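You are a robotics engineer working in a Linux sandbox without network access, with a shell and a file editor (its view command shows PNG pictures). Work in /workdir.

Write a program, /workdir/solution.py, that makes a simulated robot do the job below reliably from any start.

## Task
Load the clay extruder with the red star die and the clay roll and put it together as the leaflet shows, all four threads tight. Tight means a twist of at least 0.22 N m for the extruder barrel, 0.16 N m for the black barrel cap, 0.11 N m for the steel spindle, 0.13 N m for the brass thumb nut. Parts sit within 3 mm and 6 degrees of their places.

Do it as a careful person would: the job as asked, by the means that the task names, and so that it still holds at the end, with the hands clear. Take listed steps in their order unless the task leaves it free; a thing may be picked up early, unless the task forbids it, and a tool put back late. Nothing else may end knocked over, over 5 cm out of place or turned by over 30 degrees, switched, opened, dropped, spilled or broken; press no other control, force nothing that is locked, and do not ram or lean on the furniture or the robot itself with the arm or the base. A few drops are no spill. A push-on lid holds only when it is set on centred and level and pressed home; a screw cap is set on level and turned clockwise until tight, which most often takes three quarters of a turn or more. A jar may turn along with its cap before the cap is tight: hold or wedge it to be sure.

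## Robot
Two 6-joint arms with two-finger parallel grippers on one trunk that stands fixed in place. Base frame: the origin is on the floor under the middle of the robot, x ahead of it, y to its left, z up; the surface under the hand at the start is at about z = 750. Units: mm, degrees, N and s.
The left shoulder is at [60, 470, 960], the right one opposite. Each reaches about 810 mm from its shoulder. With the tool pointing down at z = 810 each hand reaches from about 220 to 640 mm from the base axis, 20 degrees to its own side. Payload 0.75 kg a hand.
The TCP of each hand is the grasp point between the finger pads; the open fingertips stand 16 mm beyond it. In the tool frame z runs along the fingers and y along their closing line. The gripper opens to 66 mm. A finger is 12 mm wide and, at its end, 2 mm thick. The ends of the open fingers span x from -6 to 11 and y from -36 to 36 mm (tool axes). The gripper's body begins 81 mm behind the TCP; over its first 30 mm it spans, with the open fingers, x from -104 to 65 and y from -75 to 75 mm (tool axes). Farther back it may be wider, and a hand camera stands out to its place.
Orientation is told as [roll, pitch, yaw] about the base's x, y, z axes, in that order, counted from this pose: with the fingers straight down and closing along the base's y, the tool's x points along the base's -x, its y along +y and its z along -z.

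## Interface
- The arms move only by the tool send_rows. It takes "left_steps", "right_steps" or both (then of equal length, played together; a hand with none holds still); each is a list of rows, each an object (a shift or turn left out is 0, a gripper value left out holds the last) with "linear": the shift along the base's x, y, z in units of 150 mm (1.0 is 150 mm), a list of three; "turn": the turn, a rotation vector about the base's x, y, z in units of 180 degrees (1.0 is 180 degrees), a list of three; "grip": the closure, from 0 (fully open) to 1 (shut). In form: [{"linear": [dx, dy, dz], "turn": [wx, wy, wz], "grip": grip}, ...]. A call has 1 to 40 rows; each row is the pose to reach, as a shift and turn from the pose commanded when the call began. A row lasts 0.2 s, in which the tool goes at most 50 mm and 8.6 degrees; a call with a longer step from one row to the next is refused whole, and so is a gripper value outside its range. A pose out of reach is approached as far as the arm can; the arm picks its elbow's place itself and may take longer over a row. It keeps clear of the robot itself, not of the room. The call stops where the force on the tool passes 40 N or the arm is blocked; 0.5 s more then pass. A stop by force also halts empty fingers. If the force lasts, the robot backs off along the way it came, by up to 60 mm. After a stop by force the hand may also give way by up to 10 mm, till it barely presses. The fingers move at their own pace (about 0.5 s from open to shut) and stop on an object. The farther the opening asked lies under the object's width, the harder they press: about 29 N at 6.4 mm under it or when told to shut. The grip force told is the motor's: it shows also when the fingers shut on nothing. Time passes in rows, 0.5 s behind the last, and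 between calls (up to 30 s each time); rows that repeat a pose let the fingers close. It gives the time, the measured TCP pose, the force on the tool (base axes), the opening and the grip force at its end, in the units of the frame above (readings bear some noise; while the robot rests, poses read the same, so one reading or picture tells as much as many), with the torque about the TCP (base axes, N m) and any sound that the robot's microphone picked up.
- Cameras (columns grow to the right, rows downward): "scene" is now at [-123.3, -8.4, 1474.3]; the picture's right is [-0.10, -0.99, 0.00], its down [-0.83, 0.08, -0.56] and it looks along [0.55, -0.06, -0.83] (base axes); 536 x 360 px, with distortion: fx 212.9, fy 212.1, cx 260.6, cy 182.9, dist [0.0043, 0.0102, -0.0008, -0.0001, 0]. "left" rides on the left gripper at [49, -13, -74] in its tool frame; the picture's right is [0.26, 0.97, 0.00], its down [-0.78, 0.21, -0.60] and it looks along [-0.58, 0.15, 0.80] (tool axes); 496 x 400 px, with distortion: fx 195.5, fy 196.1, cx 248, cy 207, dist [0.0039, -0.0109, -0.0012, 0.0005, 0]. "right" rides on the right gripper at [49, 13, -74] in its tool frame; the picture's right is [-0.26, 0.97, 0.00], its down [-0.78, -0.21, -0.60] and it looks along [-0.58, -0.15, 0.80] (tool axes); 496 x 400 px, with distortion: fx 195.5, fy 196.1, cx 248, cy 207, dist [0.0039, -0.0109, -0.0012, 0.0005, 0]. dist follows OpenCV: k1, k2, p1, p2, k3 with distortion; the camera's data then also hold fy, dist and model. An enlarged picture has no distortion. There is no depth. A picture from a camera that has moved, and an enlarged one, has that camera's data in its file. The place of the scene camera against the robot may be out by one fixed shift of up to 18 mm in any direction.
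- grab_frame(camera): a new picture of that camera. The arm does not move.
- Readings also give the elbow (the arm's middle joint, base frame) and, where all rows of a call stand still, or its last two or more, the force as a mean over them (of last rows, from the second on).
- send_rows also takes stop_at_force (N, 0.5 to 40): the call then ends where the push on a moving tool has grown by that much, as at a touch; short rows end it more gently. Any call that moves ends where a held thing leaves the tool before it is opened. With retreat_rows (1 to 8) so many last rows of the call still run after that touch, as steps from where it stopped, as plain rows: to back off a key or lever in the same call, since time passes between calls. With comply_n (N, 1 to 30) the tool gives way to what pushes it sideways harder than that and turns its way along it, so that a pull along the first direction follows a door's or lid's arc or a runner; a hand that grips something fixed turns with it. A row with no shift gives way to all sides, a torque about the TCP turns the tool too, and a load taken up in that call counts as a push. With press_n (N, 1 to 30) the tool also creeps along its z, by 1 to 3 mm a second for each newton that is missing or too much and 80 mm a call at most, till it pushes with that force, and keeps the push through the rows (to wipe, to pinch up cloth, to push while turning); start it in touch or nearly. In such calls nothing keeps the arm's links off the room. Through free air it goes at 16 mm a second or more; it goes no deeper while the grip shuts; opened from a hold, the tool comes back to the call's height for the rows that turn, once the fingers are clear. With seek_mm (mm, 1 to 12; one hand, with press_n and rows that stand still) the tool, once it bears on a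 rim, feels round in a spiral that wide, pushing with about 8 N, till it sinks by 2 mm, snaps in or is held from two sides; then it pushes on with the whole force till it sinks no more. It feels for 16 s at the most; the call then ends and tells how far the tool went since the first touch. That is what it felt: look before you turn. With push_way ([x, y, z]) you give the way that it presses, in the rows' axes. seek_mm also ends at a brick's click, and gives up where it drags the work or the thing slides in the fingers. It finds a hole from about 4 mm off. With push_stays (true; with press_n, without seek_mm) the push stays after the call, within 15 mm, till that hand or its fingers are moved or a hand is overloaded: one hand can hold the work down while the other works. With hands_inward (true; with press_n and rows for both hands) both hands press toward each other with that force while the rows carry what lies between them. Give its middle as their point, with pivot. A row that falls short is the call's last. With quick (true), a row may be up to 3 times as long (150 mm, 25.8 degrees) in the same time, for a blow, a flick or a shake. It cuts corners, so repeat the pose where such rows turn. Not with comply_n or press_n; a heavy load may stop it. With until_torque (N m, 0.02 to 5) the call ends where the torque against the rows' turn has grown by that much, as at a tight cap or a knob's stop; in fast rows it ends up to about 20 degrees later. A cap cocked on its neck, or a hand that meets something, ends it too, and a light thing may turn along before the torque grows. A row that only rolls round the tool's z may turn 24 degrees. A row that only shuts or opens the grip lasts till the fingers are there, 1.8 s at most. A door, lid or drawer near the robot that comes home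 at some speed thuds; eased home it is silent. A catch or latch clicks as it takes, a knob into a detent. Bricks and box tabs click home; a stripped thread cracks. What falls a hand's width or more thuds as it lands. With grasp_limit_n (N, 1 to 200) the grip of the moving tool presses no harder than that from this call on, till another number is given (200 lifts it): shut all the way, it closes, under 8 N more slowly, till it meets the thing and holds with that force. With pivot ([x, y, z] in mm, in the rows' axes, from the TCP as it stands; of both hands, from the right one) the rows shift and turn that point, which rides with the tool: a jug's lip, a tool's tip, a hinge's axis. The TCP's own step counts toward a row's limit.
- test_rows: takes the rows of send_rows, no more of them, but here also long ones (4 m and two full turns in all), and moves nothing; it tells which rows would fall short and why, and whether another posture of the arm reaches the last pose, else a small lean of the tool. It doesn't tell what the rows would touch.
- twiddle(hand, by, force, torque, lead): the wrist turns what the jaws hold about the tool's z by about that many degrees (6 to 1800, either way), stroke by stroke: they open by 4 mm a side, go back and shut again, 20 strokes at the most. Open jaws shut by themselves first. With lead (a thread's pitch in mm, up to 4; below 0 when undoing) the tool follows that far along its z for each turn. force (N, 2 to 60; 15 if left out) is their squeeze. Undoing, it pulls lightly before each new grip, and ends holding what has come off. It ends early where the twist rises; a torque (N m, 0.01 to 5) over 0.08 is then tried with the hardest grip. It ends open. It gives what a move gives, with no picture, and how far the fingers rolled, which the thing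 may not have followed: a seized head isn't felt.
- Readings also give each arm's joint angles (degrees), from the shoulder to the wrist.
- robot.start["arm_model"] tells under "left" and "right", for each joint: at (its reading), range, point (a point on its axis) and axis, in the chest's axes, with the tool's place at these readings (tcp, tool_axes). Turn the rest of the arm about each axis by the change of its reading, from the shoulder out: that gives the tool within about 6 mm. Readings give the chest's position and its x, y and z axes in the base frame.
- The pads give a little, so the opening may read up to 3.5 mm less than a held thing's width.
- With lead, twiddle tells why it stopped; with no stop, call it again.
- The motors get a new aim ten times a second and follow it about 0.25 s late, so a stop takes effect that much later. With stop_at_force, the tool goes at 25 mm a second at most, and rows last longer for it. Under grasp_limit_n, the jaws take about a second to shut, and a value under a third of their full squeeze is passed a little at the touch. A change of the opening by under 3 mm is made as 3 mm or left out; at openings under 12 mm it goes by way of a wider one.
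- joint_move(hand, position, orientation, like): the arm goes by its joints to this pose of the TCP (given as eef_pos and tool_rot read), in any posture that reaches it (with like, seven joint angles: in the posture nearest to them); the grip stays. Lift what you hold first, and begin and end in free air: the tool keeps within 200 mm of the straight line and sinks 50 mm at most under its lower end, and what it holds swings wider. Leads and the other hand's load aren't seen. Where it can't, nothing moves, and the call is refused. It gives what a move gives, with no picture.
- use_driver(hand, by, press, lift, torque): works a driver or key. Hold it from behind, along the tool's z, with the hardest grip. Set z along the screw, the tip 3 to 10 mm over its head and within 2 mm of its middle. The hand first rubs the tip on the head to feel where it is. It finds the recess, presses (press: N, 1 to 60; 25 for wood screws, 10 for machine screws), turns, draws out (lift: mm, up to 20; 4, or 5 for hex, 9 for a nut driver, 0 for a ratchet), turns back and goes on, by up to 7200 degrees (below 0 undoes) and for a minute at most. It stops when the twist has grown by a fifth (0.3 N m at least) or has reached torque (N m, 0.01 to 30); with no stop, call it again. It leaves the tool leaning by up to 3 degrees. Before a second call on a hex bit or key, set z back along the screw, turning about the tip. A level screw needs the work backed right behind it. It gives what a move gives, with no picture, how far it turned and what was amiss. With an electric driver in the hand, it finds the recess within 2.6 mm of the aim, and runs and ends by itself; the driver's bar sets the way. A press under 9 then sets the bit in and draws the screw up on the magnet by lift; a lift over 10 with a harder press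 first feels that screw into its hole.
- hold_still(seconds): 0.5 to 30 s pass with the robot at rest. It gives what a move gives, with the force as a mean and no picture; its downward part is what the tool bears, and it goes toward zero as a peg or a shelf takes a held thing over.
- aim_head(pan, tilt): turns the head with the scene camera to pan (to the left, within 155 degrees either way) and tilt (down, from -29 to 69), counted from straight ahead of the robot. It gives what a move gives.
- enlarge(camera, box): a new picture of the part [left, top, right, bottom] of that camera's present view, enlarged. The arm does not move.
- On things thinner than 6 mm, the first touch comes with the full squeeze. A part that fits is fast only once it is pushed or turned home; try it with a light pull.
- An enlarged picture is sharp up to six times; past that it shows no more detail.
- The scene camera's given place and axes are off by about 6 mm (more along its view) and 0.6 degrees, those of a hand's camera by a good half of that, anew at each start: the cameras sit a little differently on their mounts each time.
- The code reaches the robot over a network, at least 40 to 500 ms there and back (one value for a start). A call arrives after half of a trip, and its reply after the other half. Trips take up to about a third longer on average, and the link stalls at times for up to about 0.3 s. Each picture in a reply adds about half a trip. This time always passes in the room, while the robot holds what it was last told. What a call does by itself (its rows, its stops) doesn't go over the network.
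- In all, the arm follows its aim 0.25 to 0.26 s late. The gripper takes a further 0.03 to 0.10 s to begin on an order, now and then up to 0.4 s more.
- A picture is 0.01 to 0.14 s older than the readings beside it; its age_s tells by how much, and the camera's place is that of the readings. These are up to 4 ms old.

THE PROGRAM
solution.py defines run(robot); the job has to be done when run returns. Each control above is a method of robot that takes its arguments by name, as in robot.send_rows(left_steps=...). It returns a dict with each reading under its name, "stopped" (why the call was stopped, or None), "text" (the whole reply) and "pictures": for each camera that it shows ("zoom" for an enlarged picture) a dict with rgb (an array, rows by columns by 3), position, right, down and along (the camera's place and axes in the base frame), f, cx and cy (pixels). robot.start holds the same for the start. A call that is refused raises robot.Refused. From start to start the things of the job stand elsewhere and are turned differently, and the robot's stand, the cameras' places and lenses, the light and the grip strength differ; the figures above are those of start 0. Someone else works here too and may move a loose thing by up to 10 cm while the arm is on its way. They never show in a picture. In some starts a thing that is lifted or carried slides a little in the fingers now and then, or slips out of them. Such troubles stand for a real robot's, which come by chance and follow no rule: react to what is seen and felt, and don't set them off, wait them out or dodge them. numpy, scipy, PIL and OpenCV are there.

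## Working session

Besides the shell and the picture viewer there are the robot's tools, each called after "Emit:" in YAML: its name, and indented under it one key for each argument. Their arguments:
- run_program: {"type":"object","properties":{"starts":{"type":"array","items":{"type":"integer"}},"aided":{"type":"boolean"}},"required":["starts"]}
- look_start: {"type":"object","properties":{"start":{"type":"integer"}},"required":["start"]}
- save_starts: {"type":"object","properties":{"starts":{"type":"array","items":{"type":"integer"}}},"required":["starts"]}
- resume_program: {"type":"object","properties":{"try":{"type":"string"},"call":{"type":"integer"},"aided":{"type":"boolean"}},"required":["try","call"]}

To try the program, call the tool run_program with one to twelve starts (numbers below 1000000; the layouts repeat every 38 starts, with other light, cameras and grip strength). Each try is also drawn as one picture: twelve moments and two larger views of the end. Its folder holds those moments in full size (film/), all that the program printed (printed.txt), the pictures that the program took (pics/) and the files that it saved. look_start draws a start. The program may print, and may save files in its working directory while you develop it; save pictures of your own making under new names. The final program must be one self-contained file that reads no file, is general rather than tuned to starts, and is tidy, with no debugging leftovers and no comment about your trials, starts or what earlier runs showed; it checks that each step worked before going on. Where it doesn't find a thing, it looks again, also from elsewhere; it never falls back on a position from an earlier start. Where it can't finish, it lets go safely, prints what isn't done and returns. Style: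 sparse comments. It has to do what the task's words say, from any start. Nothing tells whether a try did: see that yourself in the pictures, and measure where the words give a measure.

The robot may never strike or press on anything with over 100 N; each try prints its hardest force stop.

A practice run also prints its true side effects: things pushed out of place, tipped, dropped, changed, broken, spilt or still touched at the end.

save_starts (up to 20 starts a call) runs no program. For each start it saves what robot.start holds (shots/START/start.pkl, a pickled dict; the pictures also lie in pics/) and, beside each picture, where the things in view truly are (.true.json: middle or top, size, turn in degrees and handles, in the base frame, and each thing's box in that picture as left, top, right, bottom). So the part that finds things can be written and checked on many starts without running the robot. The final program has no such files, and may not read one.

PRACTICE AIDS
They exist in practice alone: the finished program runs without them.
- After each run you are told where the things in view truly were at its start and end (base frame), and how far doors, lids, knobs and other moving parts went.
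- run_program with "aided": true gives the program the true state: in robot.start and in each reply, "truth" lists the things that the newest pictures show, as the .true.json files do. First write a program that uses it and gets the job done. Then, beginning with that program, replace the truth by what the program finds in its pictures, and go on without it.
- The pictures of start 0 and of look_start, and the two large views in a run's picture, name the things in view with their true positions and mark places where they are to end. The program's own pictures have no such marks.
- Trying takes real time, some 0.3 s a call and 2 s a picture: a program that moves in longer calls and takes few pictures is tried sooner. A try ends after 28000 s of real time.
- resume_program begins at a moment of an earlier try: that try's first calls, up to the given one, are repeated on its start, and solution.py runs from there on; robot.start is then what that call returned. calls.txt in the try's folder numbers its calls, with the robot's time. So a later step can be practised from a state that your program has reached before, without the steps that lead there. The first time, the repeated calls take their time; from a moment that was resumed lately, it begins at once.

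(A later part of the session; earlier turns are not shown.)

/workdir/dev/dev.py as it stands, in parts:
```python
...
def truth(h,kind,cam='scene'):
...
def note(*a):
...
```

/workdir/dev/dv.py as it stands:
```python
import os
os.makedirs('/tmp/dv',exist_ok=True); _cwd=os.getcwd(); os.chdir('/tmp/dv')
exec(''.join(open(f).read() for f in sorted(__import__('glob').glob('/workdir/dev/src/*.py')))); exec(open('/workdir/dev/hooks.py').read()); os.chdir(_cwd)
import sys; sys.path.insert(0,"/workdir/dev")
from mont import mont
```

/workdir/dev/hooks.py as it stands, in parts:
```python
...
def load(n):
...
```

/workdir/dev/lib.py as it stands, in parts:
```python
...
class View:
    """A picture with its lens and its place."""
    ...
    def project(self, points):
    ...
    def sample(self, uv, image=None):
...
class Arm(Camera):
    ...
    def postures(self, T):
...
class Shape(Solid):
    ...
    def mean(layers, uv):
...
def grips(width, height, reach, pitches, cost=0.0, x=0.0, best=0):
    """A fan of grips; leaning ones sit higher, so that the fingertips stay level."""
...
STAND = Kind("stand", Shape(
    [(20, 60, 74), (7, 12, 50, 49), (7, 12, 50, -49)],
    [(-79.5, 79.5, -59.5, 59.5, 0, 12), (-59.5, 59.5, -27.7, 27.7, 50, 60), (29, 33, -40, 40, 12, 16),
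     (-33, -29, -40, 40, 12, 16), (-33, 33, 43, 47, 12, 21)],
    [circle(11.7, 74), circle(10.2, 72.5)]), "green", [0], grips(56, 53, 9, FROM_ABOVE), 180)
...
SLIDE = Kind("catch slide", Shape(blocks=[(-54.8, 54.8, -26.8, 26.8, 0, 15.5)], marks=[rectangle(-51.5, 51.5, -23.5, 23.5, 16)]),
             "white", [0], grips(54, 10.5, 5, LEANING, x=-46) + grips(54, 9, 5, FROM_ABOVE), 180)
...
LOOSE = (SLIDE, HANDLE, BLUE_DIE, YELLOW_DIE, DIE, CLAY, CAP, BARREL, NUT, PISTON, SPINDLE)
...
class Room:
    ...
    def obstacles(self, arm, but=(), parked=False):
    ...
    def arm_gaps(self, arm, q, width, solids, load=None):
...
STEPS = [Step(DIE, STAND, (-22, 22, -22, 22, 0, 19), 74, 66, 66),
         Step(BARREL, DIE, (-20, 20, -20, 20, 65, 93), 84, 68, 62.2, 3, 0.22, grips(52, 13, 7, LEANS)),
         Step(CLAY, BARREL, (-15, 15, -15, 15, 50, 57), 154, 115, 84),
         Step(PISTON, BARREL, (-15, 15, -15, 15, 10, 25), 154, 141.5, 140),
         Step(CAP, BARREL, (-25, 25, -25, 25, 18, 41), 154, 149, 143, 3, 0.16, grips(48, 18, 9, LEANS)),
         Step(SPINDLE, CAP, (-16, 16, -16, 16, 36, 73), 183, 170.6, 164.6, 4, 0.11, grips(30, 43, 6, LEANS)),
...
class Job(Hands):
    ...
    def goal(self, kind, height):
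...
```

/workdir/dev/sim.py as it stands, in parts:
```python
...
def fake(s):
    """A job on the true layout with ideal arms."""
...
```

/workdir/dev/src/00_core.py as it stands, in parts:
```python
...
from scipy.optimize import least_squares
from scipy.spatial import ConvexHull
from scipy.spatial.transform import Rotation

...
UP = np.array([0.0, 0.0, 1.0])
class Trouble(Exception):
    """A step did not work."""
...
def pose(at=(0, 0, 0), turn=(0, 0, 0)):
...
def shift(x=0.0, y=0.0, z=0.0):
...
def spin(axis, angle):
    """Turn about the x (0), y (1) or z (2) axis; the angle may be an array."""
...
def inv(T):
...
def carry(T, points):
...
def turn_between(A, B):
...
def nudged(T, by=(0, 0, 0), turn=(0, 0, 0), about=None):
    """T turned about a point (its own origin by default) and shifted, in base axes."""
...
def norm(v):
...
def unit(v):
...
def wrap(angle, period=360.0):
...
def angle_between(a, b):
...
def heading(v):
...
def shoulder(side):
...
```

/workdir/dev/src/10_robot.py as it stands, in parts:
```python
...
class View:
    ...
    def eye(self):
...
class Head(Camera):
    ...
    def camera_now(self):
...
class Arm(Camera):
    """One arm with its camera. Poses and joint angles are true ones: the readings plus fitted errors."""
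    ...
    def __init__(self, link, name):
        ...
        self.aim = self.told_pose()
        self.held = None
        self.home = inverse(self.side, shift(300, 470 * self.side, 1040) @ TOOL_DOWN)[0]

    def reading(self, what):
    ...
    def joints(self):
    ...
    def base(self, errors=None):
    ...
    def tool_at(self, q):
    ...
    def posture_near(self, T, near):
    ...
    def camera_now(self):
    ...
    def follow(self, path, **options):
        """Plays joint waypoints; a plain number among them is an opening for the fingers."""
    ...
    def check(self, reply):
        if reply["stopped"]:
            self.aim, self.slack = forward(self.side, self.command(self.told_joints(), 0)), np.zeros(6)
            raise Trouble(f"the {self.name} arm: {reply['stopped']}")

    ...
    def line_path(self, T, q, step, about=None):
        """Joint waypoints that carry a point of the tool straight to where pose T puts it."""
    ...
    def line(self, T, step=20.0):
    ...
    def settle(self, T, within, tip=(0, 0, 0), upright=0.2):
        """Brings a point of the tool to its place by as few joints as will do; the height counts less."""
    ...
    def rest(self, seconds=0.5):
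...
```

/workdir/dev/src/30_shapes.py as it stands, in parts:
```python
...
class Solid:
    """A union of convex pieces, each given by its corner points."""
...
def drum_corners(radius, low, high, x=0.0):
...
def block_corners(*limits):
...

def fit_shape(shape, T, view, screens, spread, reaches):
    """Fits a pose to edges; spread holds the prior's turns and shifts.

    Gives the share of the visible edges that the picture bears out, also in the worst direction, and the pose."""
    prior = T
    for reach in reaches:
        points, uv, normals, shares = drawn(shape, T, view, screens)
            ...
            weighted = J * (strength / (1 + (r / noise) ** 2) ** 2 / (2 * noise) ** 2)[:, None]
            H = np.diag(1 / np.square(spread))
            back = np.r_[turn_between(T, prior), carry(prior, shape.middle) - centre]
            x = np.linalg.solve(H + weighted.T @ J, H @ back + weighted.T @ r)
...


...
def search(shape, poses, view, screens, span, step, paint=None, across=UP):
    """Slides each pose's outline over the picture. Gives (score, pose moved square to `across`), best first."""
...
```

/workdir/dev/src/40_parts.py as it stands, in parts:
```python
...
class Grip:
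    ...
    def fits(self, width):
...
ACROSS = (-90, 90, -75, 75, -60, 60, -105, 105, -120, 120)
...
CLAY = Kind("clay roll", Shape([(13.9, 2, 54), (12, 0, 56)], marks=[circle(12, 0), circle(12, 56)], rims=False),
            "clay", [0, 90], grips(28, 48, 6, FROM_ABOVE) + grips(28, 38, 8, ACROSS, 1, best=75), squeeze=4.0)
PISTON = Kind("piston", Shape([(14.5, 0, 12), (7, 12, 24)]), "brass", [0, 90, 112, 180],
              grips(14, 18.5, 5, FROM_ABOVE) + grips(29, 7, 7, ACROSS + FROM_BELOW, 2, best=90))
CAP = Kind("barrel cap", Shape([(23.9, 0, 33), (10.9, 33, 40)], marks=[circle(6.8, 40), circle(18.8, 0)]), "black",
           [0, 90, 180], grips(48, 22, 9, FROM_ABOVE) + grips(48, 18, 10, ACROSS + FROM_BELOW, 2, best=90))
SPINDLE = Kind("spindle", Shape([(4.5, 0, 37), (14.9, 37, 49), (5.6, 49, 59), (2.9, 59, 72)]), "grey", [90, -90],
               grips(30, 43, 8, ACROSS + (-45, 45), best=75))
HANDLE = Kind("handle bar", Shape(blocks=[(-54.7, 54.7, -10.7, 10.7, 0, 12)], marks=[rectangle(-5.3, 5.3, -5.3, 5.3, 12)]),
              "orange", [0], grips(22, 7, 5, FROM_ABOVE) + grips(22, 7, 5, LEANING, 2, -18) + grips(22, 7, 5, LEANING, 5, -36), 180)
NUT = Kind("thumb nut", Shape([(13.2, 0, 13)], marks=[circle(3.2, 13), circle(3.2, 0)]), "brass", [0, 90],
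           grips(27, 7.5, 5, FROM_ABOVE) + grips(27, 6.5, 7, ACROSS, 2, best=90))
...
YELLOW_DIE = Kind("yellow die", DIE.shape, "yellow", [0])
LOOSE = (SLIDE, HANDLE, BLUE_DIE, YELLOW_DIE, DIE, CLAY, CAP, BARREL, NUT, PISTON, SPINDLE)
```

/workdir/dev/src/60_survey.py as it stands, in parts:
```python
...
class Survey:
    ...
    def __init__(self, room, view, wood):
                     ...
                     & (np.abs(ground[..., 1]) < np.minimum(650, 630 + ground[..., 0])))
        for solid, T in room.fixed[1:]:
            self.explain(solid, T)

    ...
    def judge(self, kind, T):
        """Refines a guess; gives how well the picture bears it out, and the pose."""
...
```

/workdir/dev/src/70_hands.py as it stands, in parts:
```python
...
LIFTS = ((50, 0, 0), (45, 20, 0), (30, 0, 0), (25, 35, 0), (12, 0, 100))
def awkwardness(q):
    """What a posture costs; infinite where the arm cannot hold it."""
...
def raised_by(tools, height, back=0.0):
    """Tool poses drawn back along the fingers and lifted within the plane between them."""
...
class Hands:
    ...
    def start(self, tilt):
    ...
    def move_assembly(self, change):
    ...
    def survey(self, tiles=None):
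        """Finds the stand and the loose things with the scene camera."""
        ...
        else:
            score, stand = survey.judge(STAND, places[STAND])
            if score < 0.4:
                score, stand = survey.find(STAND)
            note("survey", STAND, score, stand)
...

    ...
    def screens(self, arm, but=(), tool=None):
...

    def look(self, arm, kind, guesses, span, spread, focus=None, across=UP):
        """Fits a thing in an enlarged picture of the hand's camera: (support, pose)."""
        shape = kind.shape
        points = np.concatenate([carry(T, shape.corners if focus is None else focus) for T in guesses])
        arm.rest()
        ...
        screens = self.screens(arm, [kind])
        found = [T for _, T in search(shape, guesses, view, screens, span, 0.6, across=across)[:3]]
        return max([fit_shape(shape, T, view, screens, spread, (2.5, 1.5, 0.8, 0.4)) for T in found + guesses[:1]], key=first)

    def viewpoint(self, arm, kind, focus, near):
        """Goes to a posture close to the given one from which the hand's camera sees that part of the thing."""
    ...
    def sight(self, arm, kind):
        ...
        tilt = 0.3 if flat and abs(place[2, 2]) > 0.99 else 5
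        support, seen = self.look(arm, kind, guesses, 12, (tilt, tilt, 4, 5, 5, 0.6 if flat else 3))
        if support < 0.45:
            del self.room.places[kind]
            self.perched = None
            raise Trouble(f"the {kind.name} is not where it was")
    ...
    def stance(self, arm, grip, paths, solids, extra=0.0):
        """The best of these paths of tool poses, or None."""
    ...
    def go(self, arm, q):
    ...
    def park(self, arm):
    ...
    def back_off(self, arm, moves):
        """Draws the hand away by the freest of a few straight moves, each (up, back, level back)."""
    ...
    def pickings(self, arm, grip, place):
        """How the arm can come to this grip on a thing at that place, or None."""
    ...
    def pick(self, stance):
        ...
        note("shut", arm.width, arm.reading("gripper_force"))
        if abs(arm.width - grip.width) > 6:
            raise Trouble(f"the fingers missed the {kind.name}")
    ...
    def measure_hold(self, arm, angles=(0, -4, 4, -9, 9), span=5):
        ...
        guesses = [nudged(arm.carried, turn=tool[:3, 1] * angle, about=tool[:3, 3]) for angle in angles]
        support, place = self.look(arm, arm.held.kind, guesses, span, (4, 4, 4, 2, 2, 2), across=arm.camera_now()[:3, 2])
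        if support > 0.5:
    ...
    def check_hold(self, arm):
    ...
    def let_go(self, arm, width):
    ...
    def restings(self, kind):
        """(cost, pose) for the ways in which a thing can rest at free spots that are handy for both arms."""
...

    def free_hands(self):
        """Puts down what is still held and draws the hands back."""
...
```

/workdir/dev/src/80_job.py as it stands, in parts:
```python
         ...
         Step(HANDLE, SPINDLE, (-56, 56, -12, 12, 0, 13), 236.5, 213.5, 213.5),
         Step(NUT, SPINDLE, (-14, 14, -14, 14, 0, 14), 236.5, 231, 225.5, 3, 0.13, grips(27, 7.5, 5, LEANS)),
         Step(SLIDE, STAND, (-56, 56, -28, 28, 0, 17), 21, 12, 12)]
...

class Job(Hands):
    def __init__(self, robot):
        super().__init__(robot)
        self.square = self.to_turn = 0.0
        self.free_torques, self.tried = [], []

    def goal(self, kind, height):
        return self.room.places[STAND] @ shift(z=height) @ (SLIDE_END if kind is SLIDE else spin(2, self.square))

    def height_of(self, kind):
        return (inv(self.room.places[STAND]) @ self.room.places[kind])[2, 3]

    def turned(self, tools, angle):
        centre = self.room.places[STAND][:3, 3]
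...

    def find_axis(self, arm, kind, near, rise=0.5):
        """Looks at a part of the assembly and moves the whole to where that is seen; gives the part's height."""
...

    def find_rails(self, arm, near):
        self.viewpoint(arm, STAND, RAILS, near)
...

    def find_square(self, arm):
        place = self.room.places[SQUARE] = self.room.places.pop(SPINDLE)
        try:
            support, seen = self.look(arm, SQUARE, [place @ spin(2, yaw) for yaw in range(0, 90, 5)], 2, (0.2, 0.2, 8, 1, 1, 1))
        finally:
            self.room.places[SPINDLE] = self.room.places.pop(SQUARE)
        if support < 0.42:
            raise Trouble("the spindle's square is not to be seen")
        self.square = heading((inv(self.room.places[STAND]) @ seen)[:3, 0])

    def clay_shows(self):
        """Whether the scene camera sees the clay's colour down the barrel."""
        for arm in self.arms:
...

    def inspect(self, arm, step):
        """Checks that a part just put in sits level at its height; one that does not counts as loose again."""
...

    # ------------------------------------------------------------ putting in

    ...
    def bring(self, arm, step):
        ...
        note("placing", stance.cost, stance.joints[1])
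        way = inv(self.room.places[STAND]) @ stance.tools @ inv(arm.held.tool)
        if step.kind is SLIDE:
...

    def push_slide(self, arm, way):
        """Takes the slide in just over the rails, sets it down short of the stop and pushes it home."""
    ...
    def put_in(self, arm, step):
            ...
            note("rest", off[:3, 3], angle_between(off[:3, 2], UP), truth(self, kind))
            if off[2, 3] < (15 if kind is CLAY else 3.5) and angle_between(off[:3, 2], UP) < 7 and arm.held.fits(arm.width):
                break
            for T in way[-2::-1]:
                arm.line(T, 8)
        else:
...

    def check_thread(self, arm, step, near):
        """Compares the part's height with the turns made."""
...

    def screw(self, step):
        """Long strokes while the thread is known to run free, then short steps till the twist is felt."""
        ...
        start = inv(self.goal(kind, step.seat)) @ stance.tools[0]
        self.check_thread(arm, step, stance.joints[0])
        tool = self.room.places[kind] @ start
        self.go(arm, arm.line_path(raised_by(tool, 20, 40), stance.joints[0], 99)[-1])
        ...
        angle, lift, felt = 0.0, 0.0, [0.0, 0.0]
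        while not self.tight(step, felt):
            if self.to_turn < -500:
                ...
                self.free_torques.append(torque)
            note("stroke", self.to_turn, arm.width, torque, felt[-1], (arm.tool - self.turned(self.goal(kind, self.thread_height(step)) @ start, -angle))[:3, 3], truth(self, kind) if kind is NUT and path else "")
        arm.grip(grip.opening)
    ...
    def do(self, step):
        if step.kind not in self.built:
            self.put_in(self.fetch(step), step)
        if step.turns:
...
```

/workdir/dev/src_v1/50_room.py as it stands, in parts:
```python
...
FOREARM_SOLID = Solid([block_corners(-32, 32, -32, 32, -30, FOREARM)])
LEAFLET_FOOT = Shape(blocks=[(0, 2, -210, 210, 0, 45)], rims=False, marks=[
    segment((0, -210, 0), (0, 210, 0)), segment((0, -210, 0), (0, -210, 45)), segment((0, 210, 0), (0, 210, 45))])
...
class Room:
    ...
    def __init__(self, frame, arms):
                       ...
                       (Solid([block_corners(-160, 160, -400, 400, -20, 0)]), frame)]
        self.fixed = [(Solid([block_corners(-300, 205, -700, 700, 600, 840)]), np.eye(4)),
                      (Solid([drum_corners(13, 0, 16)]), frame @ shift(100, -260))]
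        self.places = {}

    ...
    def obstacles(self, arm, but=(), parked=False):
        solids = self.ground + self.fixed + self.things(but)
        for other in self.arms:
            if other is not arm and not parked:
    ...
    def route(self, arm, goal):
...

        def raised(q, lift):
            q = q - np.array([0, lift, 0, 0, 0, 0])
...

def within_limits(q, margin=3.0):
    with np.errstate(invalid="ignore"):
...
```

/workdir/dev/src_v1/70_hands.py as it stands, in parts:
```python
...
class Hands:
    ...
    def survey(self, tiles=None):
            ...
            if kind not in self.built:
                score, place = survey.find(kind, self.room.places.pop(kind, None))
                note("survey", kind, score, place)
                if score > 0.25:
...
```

View /tmp/m1.png

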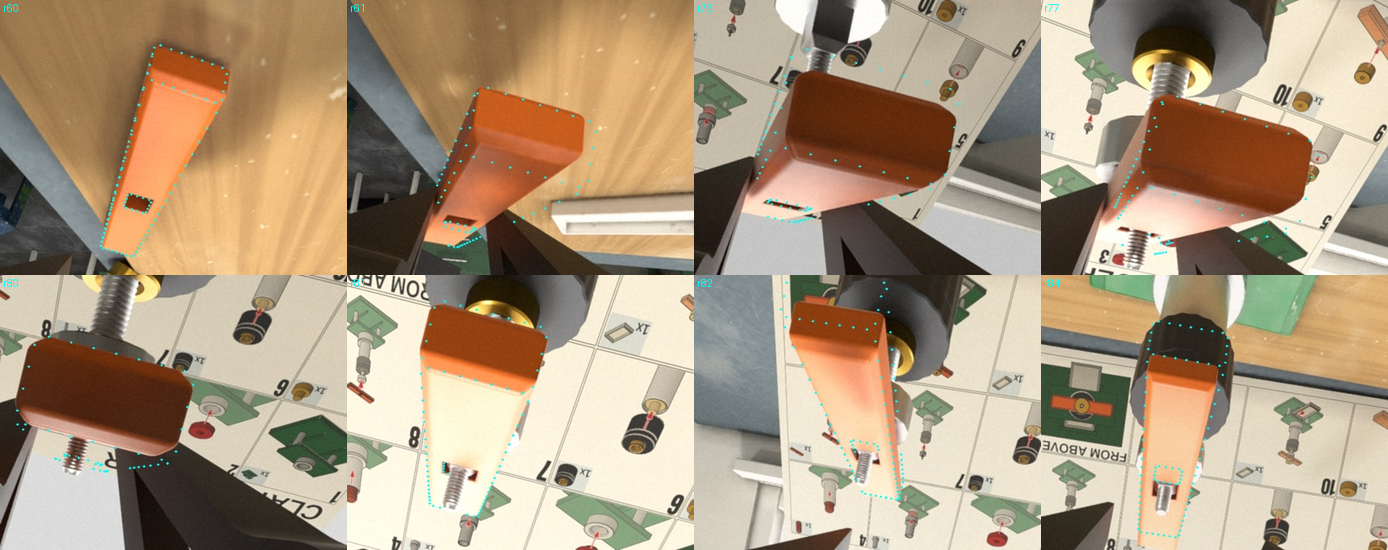

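```bash
cd /workdir/dev; cat > /tmp/sl.py <<'EOF'
exec(open('/workdir/dev/sim.py').read().split("if __name__")[0]); note=lambda *a:None
for s in (2,11,7):
    h=fake(s); h.square=30.
    for st in STEPS[:-1]: h.room.places[st.kind]=h.goal(st.kind,st.seat)
    step=STEPS[-1]
    for arm in h.arms:
      for grip in SLIDE.grips[:3]:
        places=h.goal(SLIDE,12)@spin(2,np.array([0,180.])); ways=((-82,28),(-82,8),(-40,8),(0,0)),((-100,26),(-100,14),(-50,14),(0,0))
        k=int(s==7); path=np.array([places[k]@shift(x,0,z)@grip.tool for x,z in ways[k]]+[raised_by(places[k]@grip.tool,8,30)])
        q=arm.postures(path); aw=awkwardness(q); b=aw.max(0).argmin(); 
        if not np.isfinite(aw[:,b]).all(): print(s,arm.name,grip.pitch,'unreach',np.isfinite(aw).sum(0)); continue
        names=['table','board','trunk','socket','leaf']+[k.name.split()[-1] for k in h.room.places if k is not SLIDE]
        g={n:h.room.arm_gaps(arm,q[:,b],66,[so]).round(0) for n,so in zip(names,h.room.obstacles(arm,[SLIDE],True))}
        print(s,arm.name,grip.pitch,aw[:,b].max().round(1),q[3,b].round(0),{n:list(map(int,v)) for n,v in g.items() if v.min()<5})
EOF
python3 /tmp/sl.py; cd ../runs; grep -E "^(86[3-9]|8[78][0-9])\|" 033_start2/log.txt | grep -v settle | sed 's/ \+/ /g' | cut -c1-120
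```

```text
2 left -28 unreach [3 3]
2 left -40 unreach [4 4]
2 left -52 unreach [4 4]
2 right -28 1.5 [ 55.  42.  83. -34.  43.  77.] {'barrel': [20, 20, 20, -6, 19], 'piston': [20, 20, 20, -4, 18], 'cap': [20, 20, 17, -18, 6], 'spindle': [20, 20, 20, 1, 4], 'bar': [20, 20, 20, -2, -5]}
2 right -40 1.8 [ 58.  42.  89. -57.  41. 100.] {}
2 right -52 1.9 [ 61.  44.  93. 102. -45. -58.] {'trunk': [4, 4, 20, 20, 20]}
11 left -28 unreach [0 0]
11 left -40 unreach [0 0]
11 left -52 unreach [0 0]
11 right -28 1.4 [ 39.  36.  94. -27.  66. 133.] {'barrel': [20, 20, 20, -6, 19], 'piston': [20, 20, 20, -4, 18], 'cap': [20, 20, 17, -18, 6], 'spindle': [20, 20, 20, 1, 4], 'bar': [20, 20, 20, -2, -5]}
11 right -40 1.5 [ 43.  42.  89. -34.  76. 139.] {}
11 right -52 1.5 [ 46.  48.  83. -40.  86. 142.] {}
7 left -28 1.4 [ 59.  55.  57. -26.  51.  59.] {'stand': [20, 20, 20, 1, 14], 'barrel': [20, 20, 10, -14, 17], 'roll': [20, 20, 20, -4, 20], 'piston': [20, 20, 14, -10, 8], 'cap': [20, 20, 4, -13, -5], 'spindle': [20, 20, 20, -7, -11], 'bar': [20, 20, 11, -9, -8], 'nut': [20, 20, 20, 3, -2]}
7 left -40 1.7 [ 62.  52.  68. -47.  41.  80.] {'trunk': [12, 2, 20, 20, 20], 'stand': [20, 20, 20, 1, 18], 'barrel': [20, 20, 20, 2, 20], 'piston': [20, 20, 20, 1, 20], 'cap': [20, 20, 20, -16, 11], 'spindle': [20, 20, 20, 4, 11], 'bar': [20, 20, 20, 7, 4]}
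7 left -52 2.0 [ 64.  52.  75. -72.  40. 105.] {'trunk': [-14, -14, 20, 20, 20], 'stand': [20, 20, 20, 0, 20]}
7 right -28 1.4 [ 58.  52.  63. -31.  59.  86.] {'stand': [20, 20, 20, 1, 14], 'barrel': [20, 20, 10, -14, 17], 'roll': [20, 20, 20, -4, 20], 'piston': [20, 20, 14, -10, 8], 'cap': [20, 20, 4, -13, -5], 'spindle': [20, 20, 20, -7, -11], 'bar': [20, 20, 11, -9, -8], 'nut': [20, 20, 20, 3, -2]}
7 right -40 1.6 [ 62.  52.  67. -47.  58. 100.] {'trunk': [12, 2, 20, 20, 20], 'stand': [20, 20, 20, 1, 18], 'barrel': [20, 20, 20, 2, 20], 'piston': [20, 20, 20, 1, 20], 'cap': [20, 20, 20, -16, 11], 'spindle': [20, 20, 20, 4, 11], 'bar': [20, 20, 20, 7, 4]}
7 right -52 1.7 [ 65.  55.  70. -62.  61. 113.] {'trunk': [-14, -14, 20, 20, 20], 'stand': [20, 20, 20, 0, 20]}
863|1327 plan catch slide 19.61 16.85 right -40 [-51.84 0. 22.91] None
868|1336 look v75 catch slide 0.61 [0.1 0.7 0. ] [-0.3 1.1 0.1]
873|1342 shut 53.3 20.8
877|1347 look v76 catch slide 0.73 [-0. -0.5 -0.8] [0.5 0.8 0.1]
877|1347 placing 11.29 [ 67.6 35.33 100.3 -59.02 43.11 111.61]
886|1355 look v77 stand 0.62 [-0. 0.1 -1.5] [ 1.3 0.7 -0.1]
886|1355 TROUBLE no free way for the right arm
```

```bash
cd /workdir/dev; cat > /tmp/sl.py <<'EOF'
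exec(open('/workdir/dev/sim.py').read().split("if __name__")[0]); note=lambda *a:None
for s in (2,0,11):
    link,h=load(f'/workdir/runs/033_start{s}/nut.pkl'); S=h.room.places[STAND]
    print(s,'stand',S[:3,3],heading(S[:3,0]),'frame',h.board.frame[:3,3],'square',h.square)
    for arm in h.arms:
      for grip in SLIDE.grips[1:2]:
       for k in (0,1):
        places=h.goal(SLIDE,12)@spin(2,np.array([0,180.])); ways=((-82,28),(-82,8),(-40,8),(0,0)),((-100,26),(-100,14),(-50,14),(0,0))
        path=np.array([places[k]@shift(x,0,z)@grip.tool for x,z in ways[k]]+[raised_by(places[k]@grip.tool,8,30)])
        q=arm.postures(path); aw=awkwardness(q); b=aw.max(0).argmin(); 
        if not np.isfinite(aw[:,b]).all(): continue
        names=['table','board','trunk','socket','leaf']+[k.name.split()[-1] for k in h.room.places if k is not SLIDE]
        g={n:h.room.arm_gaps(arm,q[:,b],66,[so]).round(0) for n,so in zip(names,h.room.obstacles(arm,[SLIDE],True))}
        print(s,k,arm.name,grip.pitch,aw[:,b].max().round(1),q[3,b].round(0),{n:list(map(int,v)) for n,v in g.items() if v.min()<5})
EOF
python3 /tmp/sl.py; cd ../runs; grep -E "^(89[89]|9[01][0-9])\|" 033_start11/log.txt | grep -v settle | sed 's/ \+/ /g' | cut -c1-120;  grep -vE "settle|cal (left|right)|down 0|stroke |survey|look|SAVED|over |shut " 033_start0/log.txt | sed 's/ \+/ /g' | cut -c1-110 | grep -E "TROUBLE|plan|placing" | head -32; python3 ../dev/mont.py 3 0.8 033_start2/v07[5-7]*.jpg
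```

```text
2 stand [486.11 -67.9  759.94] -90.2389664904899 frame [428. -68. 760.] square 30.40277417080954
2 0 right -40 1.8 [ 59.  42.  89. -57.  41. 101.] {'trunk': [16, -2, 20, 20, 20]}
0 stand [492.65  32.17 759.97] -90.4112825584968 frame [432.  32. 760.] square 3.779015950102533
0 0 left -40 1.7 [ 61.  46.  80. -52.  45.  96.] {'trunk': [16, 4, 20, 20, 20], 'bar': [20, 20, 20, 7, 4]}
0 0 right -40 1.6 [ 64.  59.  55. -44.  56.  87.] {'trunk': [16, 4, 20, 20, 20], 'bar': [20, 20, 20, 7, 4]}
11 stand [ 441.15 -344.    759.94] -169.46738331416427 frame [424.5  -28.97 760.  ] square 24.9813916020817
11 0 right -40 1.4 [ 44.  42.  89. -33.  77. 140.] {}
11 1 right -40 1.6 [  -4.   33.  107.   45.   61. -135.] {'stand': [20, 20, 20, 1, 18], 'barrel': [20, 20, 20, 2, 20], 'piston': [20, 20, 20, 1, 20], 'cap': [20, 20, 20, -16, 11], 'spindle': [20, 20, 20, 4, 10]}
898|1503 plan catch slide 6.52 4.22 right -40 [-51.84 0. 22.91] None
903|1514 look v81 catch slide 0.74 [0.2 0.1 0. ] [-0.2 1.4 -0.1]
913|1526 shut 53.3 23.3
917|1531 look v82 catch slide 0.71 [ 0.6 -0. 0.7] [0.7 2.4 1.4]
917|1531 placing 1.43 [ 51.16 48.51 72.35 -27.58 87.76 139.68]
917|1531 TROUBLE no free way for the right arm
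94|125 plan red star die 4.23 2.36 left -28 [-4.13 0. 25.25] None
111|147 placing 1.01 [45.11 41.3 71.61 2.28 39.43 -4.14]
146|178 plan barrel 4.78 3.19 left -90 [-6. 0. 52.5] None
159|199 placing 1.42 [ 44.69 44.01 104.13 -3.19 -58.67 1.41]
234|337 plan clay roll 4.56 2.73 left -28 [-3.66 0. 59.87] None
250|359 placing 0.87 [45.55 36.62 63.24 0.14 53.41 0.16]
289|391 plan piston 7.02 3.52 left 28 [ 6.2 0. 30.15] None
302|410 TROUBLE the left arm: stopped in row 6 (left hand): the held thing left the tool; the commanded pose i
315|417 plan piston 7.82 3.52 left 28 [ 6.2 0. 30.15] None
329|437 placing 2.18 [ 50.63 38.78 60.26 -17.67 58.67 -138.16]
364|466 plan barrel cap 7.41 4.03 right -40 [-3.27 0. 31.35] None
379|487 placing 1.96 [ 47.38 41.54 58.55 8.67 40.89 -14.22]
442|613 plan spindle 5.46 3.58 right -90 [-8. 0. 45.5] None
454|629 placing 1.91 [ 49.94 36.34 92.3 4.11 -37.86 -4.13]
479|680 placing 1.6 [ 47.48 40.55 91.81 -7.54 -51.26 5.23]
559|855 plan handle bar 10.51 4.08 right -52 [-7.46 0. 18.24] None
575|876 placing 1.81 [ 61.56 46.3 47.05 -51.61 60.98 73.97]
610|903 plan thumb nut 8.36 4.33 right -40 [-5.84 0. 19.91] None
625|924 placing 2.51 [ 45.54 41.42 44.73 13.71 57.32 -21.75]
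745|1146 TROUBLE the thumb nut does not get tight
815|1254 TROUBLE the thumb nut does not get tight
857|1298 plan catch slide 12.74 4.63 right 0 [-0. 0. 20.] [ 332. -233. 780.]
888|1329 plan catch slide 6.7 4.63 right -40 [-51.84 0. 22.91] None
901|1346 placing 2.23 [ 71.97 51.56 66.82 -45.14 57.96 96.2 ]
906|1355 TROUBLE no free way for the right arm
927|1375 plan catch slide 7.69 4.7 right -40 [-51.84 0. 22.91] None
942|1396 TROUBLE the catch slide cannot be put in place as it is held
963|1414 plan catch slide 8.68 4.7 right -40 [-51.84 0. 22.91] None
978|1434 TROUBLE the catch slide cannot be put in place as it is held
999|1452 plan catch slide 9.68 4.7 right -40 [-51.84 0. 22.91] None
1014|1472 TROUBLE the catch slide cannot be put in place as it is held
1035|1489 plan catch slide 10.69 4.7 right -40 [-51.84 0. 22.91] None
```

View /tmp/m1.png

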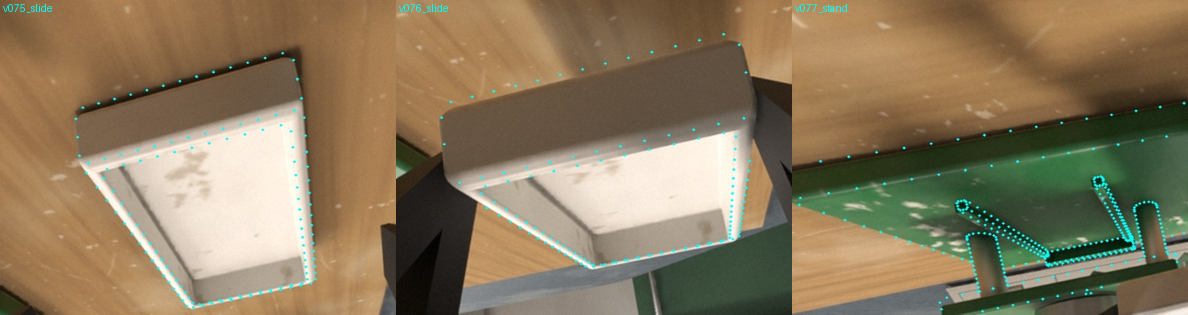

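```bash
cd /workdir/runs; ls 033_start2/film | head -20; python3 ../dev/mont.py 2 1.0 $(ls 033_start2/film/* | tail -2)
```

```text
00_0s.png
01_244s.png
02_571s.png
03_967s.png
04_1044s.png
05_1139s.png
06_1229s.png
07_1306s.png
08_1547s.png
09_1636s.png
10_1636s.png
11_1637s.png
```

View /tmp/m1.png

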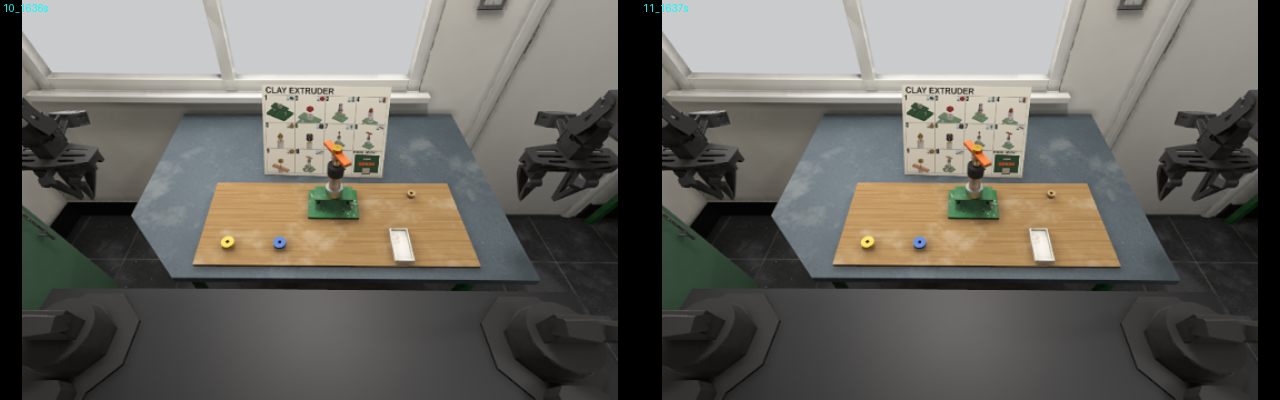

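```bash
cd /workdir/dev; cat > /tmp/pl.py <<'EOF'
exec(open('/workdir/dev/dv.py').read())
rays=[]
for s in range(20):
    st=pickle.load(open(f'/workdir/shots/{s}/start.pkl','rb')); v=View(st['pictures']['scene'])
    xs=np.arange(120,260,1.0); best=[]
    for z in (833,):
        g=np.stack(np.meshgrid(xs,np.arange(-250,251,10.),[z],indexing='ij'),-1)[:,:,0]
        p=v.sample(v.project(g)).astype(float).mean(2); d=np.abs(np.median(np.gradient(p,axis=0),axis=1))
        pk=[i for i in range(1,len(d)-1) if d[i]>=d[i-1] and d[i]>=d[i+1] and d[i]>0.8]
        best.append(int(xs[pk[0]]) if pk else None)
    print(best[0],end=' ')
EOF
python3 /tmp/pl.py; echo; cat > /tmp/rt.py <<'EOF'
exec(open('/workdir/dev/sim.py').read().split("if __name__")[0]); note=lambda *a:None
for s in (2,0,11,6,8):
    link,h=load(f'/workdir/runs/033_start{s}/start.pkl'); print(s,[a.errors[12:].round(1) for a in h.arms])
EOF
python3 /tmp/rt.py
```

```text
171 182 167 186 181 174 186 182 172 165 193 174 175 183 198 184 162 161 170 183 
2 [array([-11.7,  -0.1,   0.4,  -0.1]), array([-12.7,   0.3,   0.7,  -0.1])]
0 [array([ 1.7,  3. , -0.4, -0.1]), array([-6.4, -2.1,  1.1, -0.1])]
11 [array([-13.4,  -9.6,  -0.8,   0. ]), array([  7.8, -11.9,  -0.6,  -0. ])]
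6 [array([20.8, 21.4,  1.2, -0.1]), array([-5.6, 22.6,  2.3, -0.2])]
8 [array([-6. , -0.9, -0.2, -0.1]), array([-8.3, -3. , -0.3,  0. ])]
```

```bash
cd /workdir/dev; cat > /tmp/ly.py <<'EOF'
exec(open('/workdir/dev/sim.py').read().split("if __name__")[0]); note=lambda *a:None
for s in range(20):
    h=fake(s); S=h.room.places[STAND]; far=[]
    for k,T in h.room.places.items():
        d=min(norm((carry(T,k.shape.middle)-shoulder(a.side))[:2]) for a in h.arms)
        if k in LOOSE and (d>600 or carry(T,k.shape.middle)[0]<280): far.append(f"{k.name.split()[-1][:3]}{carry(T,k.shape.middle)[:2].round().astype(int).tolist()}")
    print(s,'board',h.board.frame[:2,3].astype(int),'stand',S[:2,3].astype(int),round(heading(S[:3,0])),*far)
EOF
python3 /tmp/ly.py
```

```text
0 board [440  30] stand [500  30] -90 die[268, 109] pis[267, 322]
1 board [490 -20] stand [550 -20] -90 sli[576, 136]
2 board [440 -70] stand [500 -70] -90 nut[270, -10]
3 board [440 130] stand [500 130] -90 nut[461, 5]
4 board [440  30] stand [500  30] -90 pis[269, 239]
5 board [490  30] stand [550  30] -90
6 board [440  30] stand [500  30] -90 cap[564, -93]
7 board [432  37] stand [476 -37] 77
8 board [490  80] stand [550  80] -90 spi[556, -48]
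9 board [490  80] stand [550  80] -90 rol[588, -58]
10 board [440 -70] stand [500 -70] -90 pis[267, 82]
11 board [428 -21] stand [ 442 -337] -169 rol[274, -90]
12 board [490 -20] stand [550  18] -74 bar[610, 171] nut[585, -130]
13 board [440  30] stand [514 102] -73
14 board [440  30] stand [500  30] -90 rol[569, 139]
15 board [490  80] stand [550  80] -90
16 board [540  30] stand [600  30] -90 pis[649, 194] spi[726, -267]
17 board [440  80] stand [500  80] -90
18 board [490 -20] stand [550 -20] -90 cap[683, -302]
19 board [490 -20] stand [550 -20] -90 rol[624, 144]
```

```bash
cd /workdir/dev; cp -r src src_v2; python3 - <<'EOF'
import re
def edit(p,*pairs):
    p='src/'+p; s=open(p).read()
    for a,b in pairs:
        if isinstance(a,tuple):
            i=s.index(a[0]); j=s.index(a[1],i) if a[1] else len(s); s=s[:i]+b+s[j:]
        else:
            assert s.count(a)==1,(p,a,s.count(a)); s=s.replace(a,b)
    open(p,'w').write(s)
open('ed.py','w').write('''def edit(p,*pairs):
    p='/workdir/dev/src/'+p; s=open(p).read()
    for a,b in pairs:
        if isinstance(a,tuple):
            i=s.index(a[0]); j=s.index(a[1],i) if a[1] else len(s); s=s[:i]+b+s[j:]
        else:
            assert s.count(a)==1,(p,a,s.count(a)); s=s.replace(a,b)
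    open(p,'w').write(s)
''')
edit('00_core.py',("from scipy.spatial import ConvexHull\n","from scipy.sparse.csgraph import dijkstra\nfrom scipy.spatial import ConvexHull\n"))
edit('30_shapes.py',
("def fit_shape(shape, T, view, screens, spread, reaches):","def fit_shape(shape, T, view, screens, spread, reaches, axes=np.eye(3)):"),
("spread holds the prior's turns and shifts.","spread holds the prior's turns and shifts along the axes."),
("    prior = T\n","    prior, basis = T, np.kron(np.eye(2), axes)\n    H = basis / np.square(spread) @ basis.T\n"),
("            H = np.diag(1 / np.square(spread))\n",""))
edit('40_parts.py',
("grips(30, 43, 8, ACROSS + (-45, 45), best=75))","grips(30, 43, 8, ACROSS + (-45, 45), best=75) + grips(9, 27, 4, (-90, 90, -65, 65), 4, best=90))"),
(('''              "orange", [0], grips(22''','NUT = Kind'),'''              "orange", [0], grips(22, 7, 5, (0, -15, 15, 28, 34)) + grips(22, 7, 5, (-28,), 1) + grips(22, 7, 5, (28, 34), 1.5, -18)
              + grips(22, 7, 5, (34,), 3, -32) + grips(22, 7, 5, (-40,), 4, -18) + grips(22, 7, 5, (-40, -52), 6, -32), 180)
'''),
("LOOSE = (","LOOKALIKES = {PISTON: NUT, NUT: PISTON}\nLOOSE = ("))
edit('50_room.py',
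("LEAFLET_FOOT = Shape","PLATFORM = Solid([block_corners(-360, 126, -700, 700, -360, -123)])\nLEAFLET_FOOT = Shape"),
('''        self.fixed = [(Solid([block_corners(-300, 205, -700, 700, 600, 840)]), np.eye(4)),
                      (Solid([drum_corners(13, 0, 16)]), frame @ shift(100, -260))]
''','''        self.fixed = [(Solid([drum_corners(13, 0, 16)]), frame @ shift(100, -260))]
'''),
('''        solids = self.ground + self.fixed + self.things(but)
''','''        left, right = (carry(each.base(), shoulder(each.side)) for each in self.arms)
        platform = pose((left + right) / 2, (0, 0, heading(left - right) - 90))
        solids = self.ground + self.fixed + self.things(but) + [(PLATFORM, platform)]
'''),
(("        def raised(q, lift):","def within_limits"),'''        if clear(start, goal):
            return [goal]
        stops = np.array([q for end in (start, goal, (start + goal) / 2) for q in self.postures_above(arm, end)])
        stops = np.r_[stops, np.c_[stops[:, :3], np.tile(start[3:], (len(stops), 1))],
                      np.c_[stops[:, :3], np.tile(goal[3:], (len(stops), 1))]]
        stops = np.unique(stops[within_limits(stops) & (np.abs(stops[:, 4]) > 5)], axis=0)
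        stops = np.r_[[start, goal], stops[self.arm_gaps(arm, stops, arm.width, solids, load) > min(ends.min(), 14)]]
        lengths, checked = np.abs(stops[:, None] - stops) @ [3, 3, 3, 1, 1, 0.5] + 40, set()
        lengths[0, 1] = lengths[1, 0] = np.inf
        for _ in range(150):
            distances, nexts = dijkstra(lengths, indices=1, return_predecessors=True)
            if np.isinf(distances[0]):
                break
            way = [0]
            while way[-1] != 1:
                way.append(nexts[way[-1]])
            for a, b in zip(way, way[1:]):
                if (a, b) not in checked and not clear(stops[a], stops[b]):
                    lengths[a, b] = lengths[b, a] = np.inf
                    break
                checked.add((a, b))
            else:
                return stops[way[1:]]
        raise Trouble(f"no free way for the {arm.name} arm")

    @staticmethod
    def postures_above(arm, q):
        tool = arm.tool_at(q)
        back = unit((shoulder(arm.side) - tool[:3, 3]) * [1, 1, 0])
        for lift in (8, 18, 32):
            yield q - [0, lift, 0, 0, 0, 0]
        for up, away in ((50, 0), (50, 60), (120, 30), (130, 130), (230, 80)):
            yield arm.posture_near(nudged(tool, up * UP + away * back), q)
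        yield np.r_[q[0], arm.home[1:]]


'''))
edit('60_survey.py',("room.fixed[1:]","room.fixed"))
edit('70_hands.py',
('''            score, stand = survey.judge(STAND, places[STAND])
            if score < 0.4:
''','''            survey.screens += [(kind.shape, places[kind]) for kind in self.built[1:]]
            score, stand = survey.judge(STAND, places[STAND])
            del survey.screens[len(self.room.fixed):]
            if score < 0.45:
'''),
("def look(self, arm, kind, guesses, span, spread, focus=None, across=UP):","def look(self, arm, kind, guesses, span, spread, focus=None, in_hand=False):"),
('''camera: (support, pose)."""
        shape = kind.shape''','''camera: (support, pose). The first guess is favoured."""
        shape = kind.shape'''),
(("        found = [T for _, T in search(shape, guesses, view, screens, span","    def viewpoint"),'''        across, axes = (view.pose[:3, 2], arm.tool[:3, :3]) if in_hand else (UP, np.eye(3))
        found = [T for _, T in search(shape, guesses, view, screens, span, 0.6, across=across)[:4]]

        def merit(fit):
            moved = norm(carry(fit[1], shape.middle) - carry(guesses[0], shape.middle))
            return fit[0] - min(0.008 * (moved + norm(turn_between(guesses[0], fit[1]))), 0.1)

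        return max([fit_shape(shape, T, view, screens, spread, (2.5, 1.5, 0.8, 0.4), axes) for T in found + guesses[:1]], key=merit)

'''),
('''        support, seen = self.look(arm, kind, guesses, 12, (tilt, tilt, 4, 5, 5, 0.6 if flat else 3))
''','''        spread = (tilt, tilt, 4, 5, 5, 0.8 if flat else 3)
        support, seen = self.look(arm, kind, guesses, 12, spread)
        rival = LOOKALIKES.get(kind)
        if rival is not None and rival not in self.built:
            del self.room.places[kind]
            rival_support, rival_seen = self.look(arm, rival, guesses, 12, spread)
            if rival_support > max(support + 0.04, 0.6):
                if rival in self.room.places:
                    self.room.places[kind] = self.room.places[rival]
                self.room.places[rival] = rival_seen
                raise Trouble(f"that is the {rival.name}, not the {kind.name}")
'''),
("            del self.room.places[kind]\n            self.perched = None","            self.room.places.pop(kind, None)\n            self.perched = None"),
("        if abs(arm.width - grip.width) > 6:","        if not -6 < arm.width - grip.width < 2.5:"),
("span, (4, 4, 4, 2, 2, 2), across=arm.camera_now()[:3, 2])","span, (2.5, 5, 2.5, 2.5, 1.2, 2.5), in_hand=True)"),
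(("    def free_hands(self):",None),'''    def lay_aside(self, arm):
        self.back_off(arm, LIFTS)
        ways = [(cost, self.pickings(arm, arm.held, place)) for cost, place in self.restings(arm.held.kind)]
        self.put_down(min([(cost + s.cost, s) for cost, s in ways if s], key=first, default=(0, self.taken))[1])

    def free_hands(self):
        """Puts down what is still held, unless it is stuck, and draws the hands back."""
        for arm in self.arms:
            if arm.held is not None:
                arm.rest()
                if arm.width < 4:
                    arm.held = None
                elif not arm.blocked:
                    self.lay_aside(arm)
            if arm.held is not None or not arm.parked:
                self.let_go(arm, min(arm.width + 16, Arm.OPEN))
                self.park(arm)
'''))
edit('10_robot.py',("        self.held = None\n","        self.held, self.blocked = None, False\n"),
('''        if reply["stopped"]:
''','''        self.blocked = bool(reply["stopped"])
        if self.blocked:
'''))
edit('80_job.py',
("231, 225.5, 3, 0.13","231, 225, 6, 0.13"),
(("    def find_axis(self","    def find_rails"),'''    def find_axis(self, arm, kind, near):
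        """Looks at a part of the assembly and moves the whole to where that is seen."""
        self.viewpoint(arm, kind, FOCUS[kind], near)
        place, middle = self.room.places[kind], FOCUS[kind].mean(0)
        support, seen = self.look(arm, kind, [place], 7, (0.2, 0.2, 2, 4, 4, 0.5), FOCUS[kind])
        if support < 0.42:
            raise Trouble(f"the {kind.name} is not where it should be")
        self.move_assembly(shift(*(carry(seen, middle) - carry(place, middle))[:2]))

'''),
(("    def height_of","    def turned"),""),
(("    def find_square","    def clay_shows"),'''    def find_square(self, arm):
        place = self.room.places[SQUARE] = self.room.places.pop(SPINDLE)
        guesses = [place @ spin(2, wrap(yaw, 90)) for yaw in range(0, 90, 5)]
        try:
            support, seen = self.look(arm, SQUARE, guesses, 2, (0.2, 0.2, 8, 1, 1, 1))
        finally:
            self.room.places[SPINDLE] = self.room.places.pop(SQUARE)
        if support > 0.42:
            self.square += wrap(heading((inv(self.goal(SPINDLE, 0)) @ seen)[:3, 0]), 90)
            self.room.places[SPINDLE] = seen

'''),
(("    def inspect(self","    # ------------------------------------------------------------ putting in"),'''    def give_up_on(self, kind):
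        """Searches the board for a part that cannot be made out in its place; one found there is loose again."""
        below, stand = self.built.index(kind), self.room.places[STAND]
        place = inv(stand) @ self.room.places.pop(kind)
        self.built.remove(kind)
        try:
            self.survey(least={kind: 0.6})
        finally:
            if kind not in self.room.places:
                self.room.places[kind] = self.room.places[STAND] @ place
                self.built.insert(below, kind)
        if kind not in self.built:
            raise Trouble(f"the {kind.name} did not stay in its place")
        print(f"The {kind.name} could not be made out in its place, nor anywhere else.")

    def inspect(self, arm, step):
        """Checks that a part just let go is in its place."""
        kind, place = step.kind, self.room.places[step.kind]
        guesses = [place @ spin(2, yaw) for yaw in ((0, -3, 3, -6, 6, -9, 9) if kind.period else (0,))]
        spread = (1, 1, 3, 3, 3, 0.8)
        support, seen = (float(self.clay_shows()), place) if kind is CLAY else self.look(arm, kind, guesses, 6, spread, step.focus)
        if kind is not CLAY and (support < 0.6 or kind.period):
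            if kind is SLIDE:
                self.find_rails(arm, arm.joints)
            else:
                self.find_axis(arm, CAP if kind is HANDLE else step.host, arm.joints)
            guesses = self.room.places[kind] @ inv(place) @ guesses
            support, seen = self.look(arm, kind, list(guesses), 6, spread, step.focus)
        off = (inv(self.room.places[kind]) @ seen)[:3, 3]
        note("inspect", support, off, truth(self, kind))
        if kind is HANDLE and (support < 0.6 or norm(off) > 3):
            support, seen = max((support - 0.1 * norm(off), seen), self.look(arm, kind, list(guesses @ shift(z=10)), 2, spread), key=first)
            off = (inv(self.room.places[kind]) @ seen)[:3, 3]
            note("perched?", support, off)
        if support > 0.6 and (kind is HANDLE and off[2] > 7 or kind is SLIDE and norm(off) > 2.4):
            self.built.remove(kind)
            self.room.places[kind], self.perched = seen, kind
            raise Trouble(f"the {kind.name} is not seated")
        if support < 0.45:
            self.give_up_on(kind)

'''),
(("        way = inv(self.room.places[STAND]) @ stance.tools","    def push_slide"),'''        way = inv(self.goal(step.kind, 0)) @ stance.tools @ inv(arm.held.tool)
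        if step.kind is SLIDE:
            self.find_rails(arm, stance.joints[0])
        else:
            self.find_axis(arm, step.host, stance.joints[0])
        if step.kind is HANDLE:
            self.find_square(arm)
        self.go(arm, arm.posture_near(self.goal(step.kind, 0) @ way[0] @ arm.held.tool, stance.joints[0]))
        self.check_hold(arm)
        return self.goal(step.kind, 0) @ way[:-1] @ arm.held.tool

    def insert(self, arm, tool, depth):
        """Lowers the held part by `depth` to the tool's pose and works it in where it catches; gives that pose as felt."""
        foot = inv(arm.held.tool)[:3, 3]

        def off():
            return carry(arm.tool, foot) - carry(tool, foot)

        for above, stride in ((8, 6), (4, 3)):
            if off()[2] > depth + above + 1:
                arm.line(nudged(tool, (0, 0, depth + above)), stride)
        arm.settle(nudged(tool, (0, 0, depth + 2.5)), 0.9, foot)
        note("over", off(), turn_between(tool, arm.tool))
        catches, lowest = 0, off()[2]
        while lowest > 1.2 and catches < (2 if lowest < 2.5 else 4 if lowest < 4 else 16):
            if catches:
                moves = groping(catches, lowest)
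            else:
                moves = [(0, 0, z, 0) for z in np.linspace(lowest, max(lowest - 7, -3), 4)[1:]]
            poses = [nudged(tool, move[:3], move[3] * UP, carry(tool, foot)) for move in moves]
            arm.follow([arm.line_path(T, arm.joints, 99)[-1] for T in poses])
            note("down", catches, off(), turn_between(tool, arm.tool), arm.reading("force"))
            if off()[2] > max(lowest - 1.5, 1.2):
                catches += 1
                continue
            lowest = off()[2]
            if catches:
                tool = nudged(tool, off() * [0.8, 0.8, 0], turn_between(tool, arm.tool) * UP, carry(tool, foot))
            catches = 0
        return tool

'''),
("class Job(Hands):",'''def groping(count, height):
    """Moves (x, y, z, twist) for a part caught at that height: a hop to the next spot of a spiral, and a rub there."""
    x, y = 1.05 * np.sqrt(count - 1) * np.array([np.cos(2.4 * count), np.sin(2.4 * count)])
    hop = [(x, y, height + z, 0) for z in (4, 4, 2, 0, -2)] if count > 1 else []
    turns = np.linspace(0, 2 * np.pi, 17)[1:]
    sway = 2.5 * np.sqrt(np.abs(np.sin(turns / 2)))
    return hop + [(x + r * np.cos(1.5 * a), y + r * np.sin(1.5 * a), max(height - 4.5, -4), min(3 + count, 6) * np.sin(2 * a))
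                  for r, a in zip(sway, turns)]


class Job(Hands):'''),
('''            if off[2, 3] < (15 if kind is CLAY else 3.5) and angle_between(off[:3, 2], UP) < 7 and arm.held.fits(arm.width):
''','''            if (off[2, 3] < np.clip(0.4 * (step.entry - step.rest), 3.5, 6) and angle_between(off[:3, 2], UP) < 11
                    and arm.held.fits(arm.width)):
'''),
("for T in way[-2::-1]:\n                arm.line(T, 8)","for T in way[-2::-1]:\n                arm.line(T, 8)"),
(("    def check_thread","    def screw"),""),
("        self.check_thread(arm, step, stance.joints[0])\n        tool = self.room.places[kind] @ start","        self.room.places[kind] = self.goal(kind, self.thread_height(step))\n        self.find_axis(arm, kind, stance.joints[0])\n        tool = self.room.places[kind] @ start"),
("        while not self.tight(step, felt):","        while self.to_turn > -25 or not self.tight(step, felt):"),
('''truth(self, kind) if kind is NUT and path else "")''','''truth(self, kind, arm.name) if self.to_turn < 25 else "")'''),
('''        self.to_turn = 0.0
        self.check_thread(arm, step, arm.joints)
        if kind is SPINDLE:
''','''        self.to_turn, self.room.places[kind] = 0.0, self.goal(kind, step.seat)
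        if kind is SPINDLE:
            self.find_axis(arm, kind, arm.joints)
'''),
('''        if step.kind not in self.built:
            self.put_in''','''        if step.kind in self.built:
            self.give_up_on(step.kind)
        else:
            self.put_in'''))
EOF
grep -n "def survey" -A32 src/70_hands.py | tail -8
```

```text
125-        for kind, T in kept.items():
126-            survey.explain(kind.shape, T)
127-        self.room.places = {**kept, **survey.find_all([kind for kind in LOOSE if kind not in kept], 0.3)}
128-
129-    def seek(self, kind):
130-        """Looks for a thing all over the table, at last through the hands' cameras."""
131-        for camera, swing in [(self.head, None)] + list(itertools.product(self.arms, (25, 55))):
132-            if swing is not None:
```

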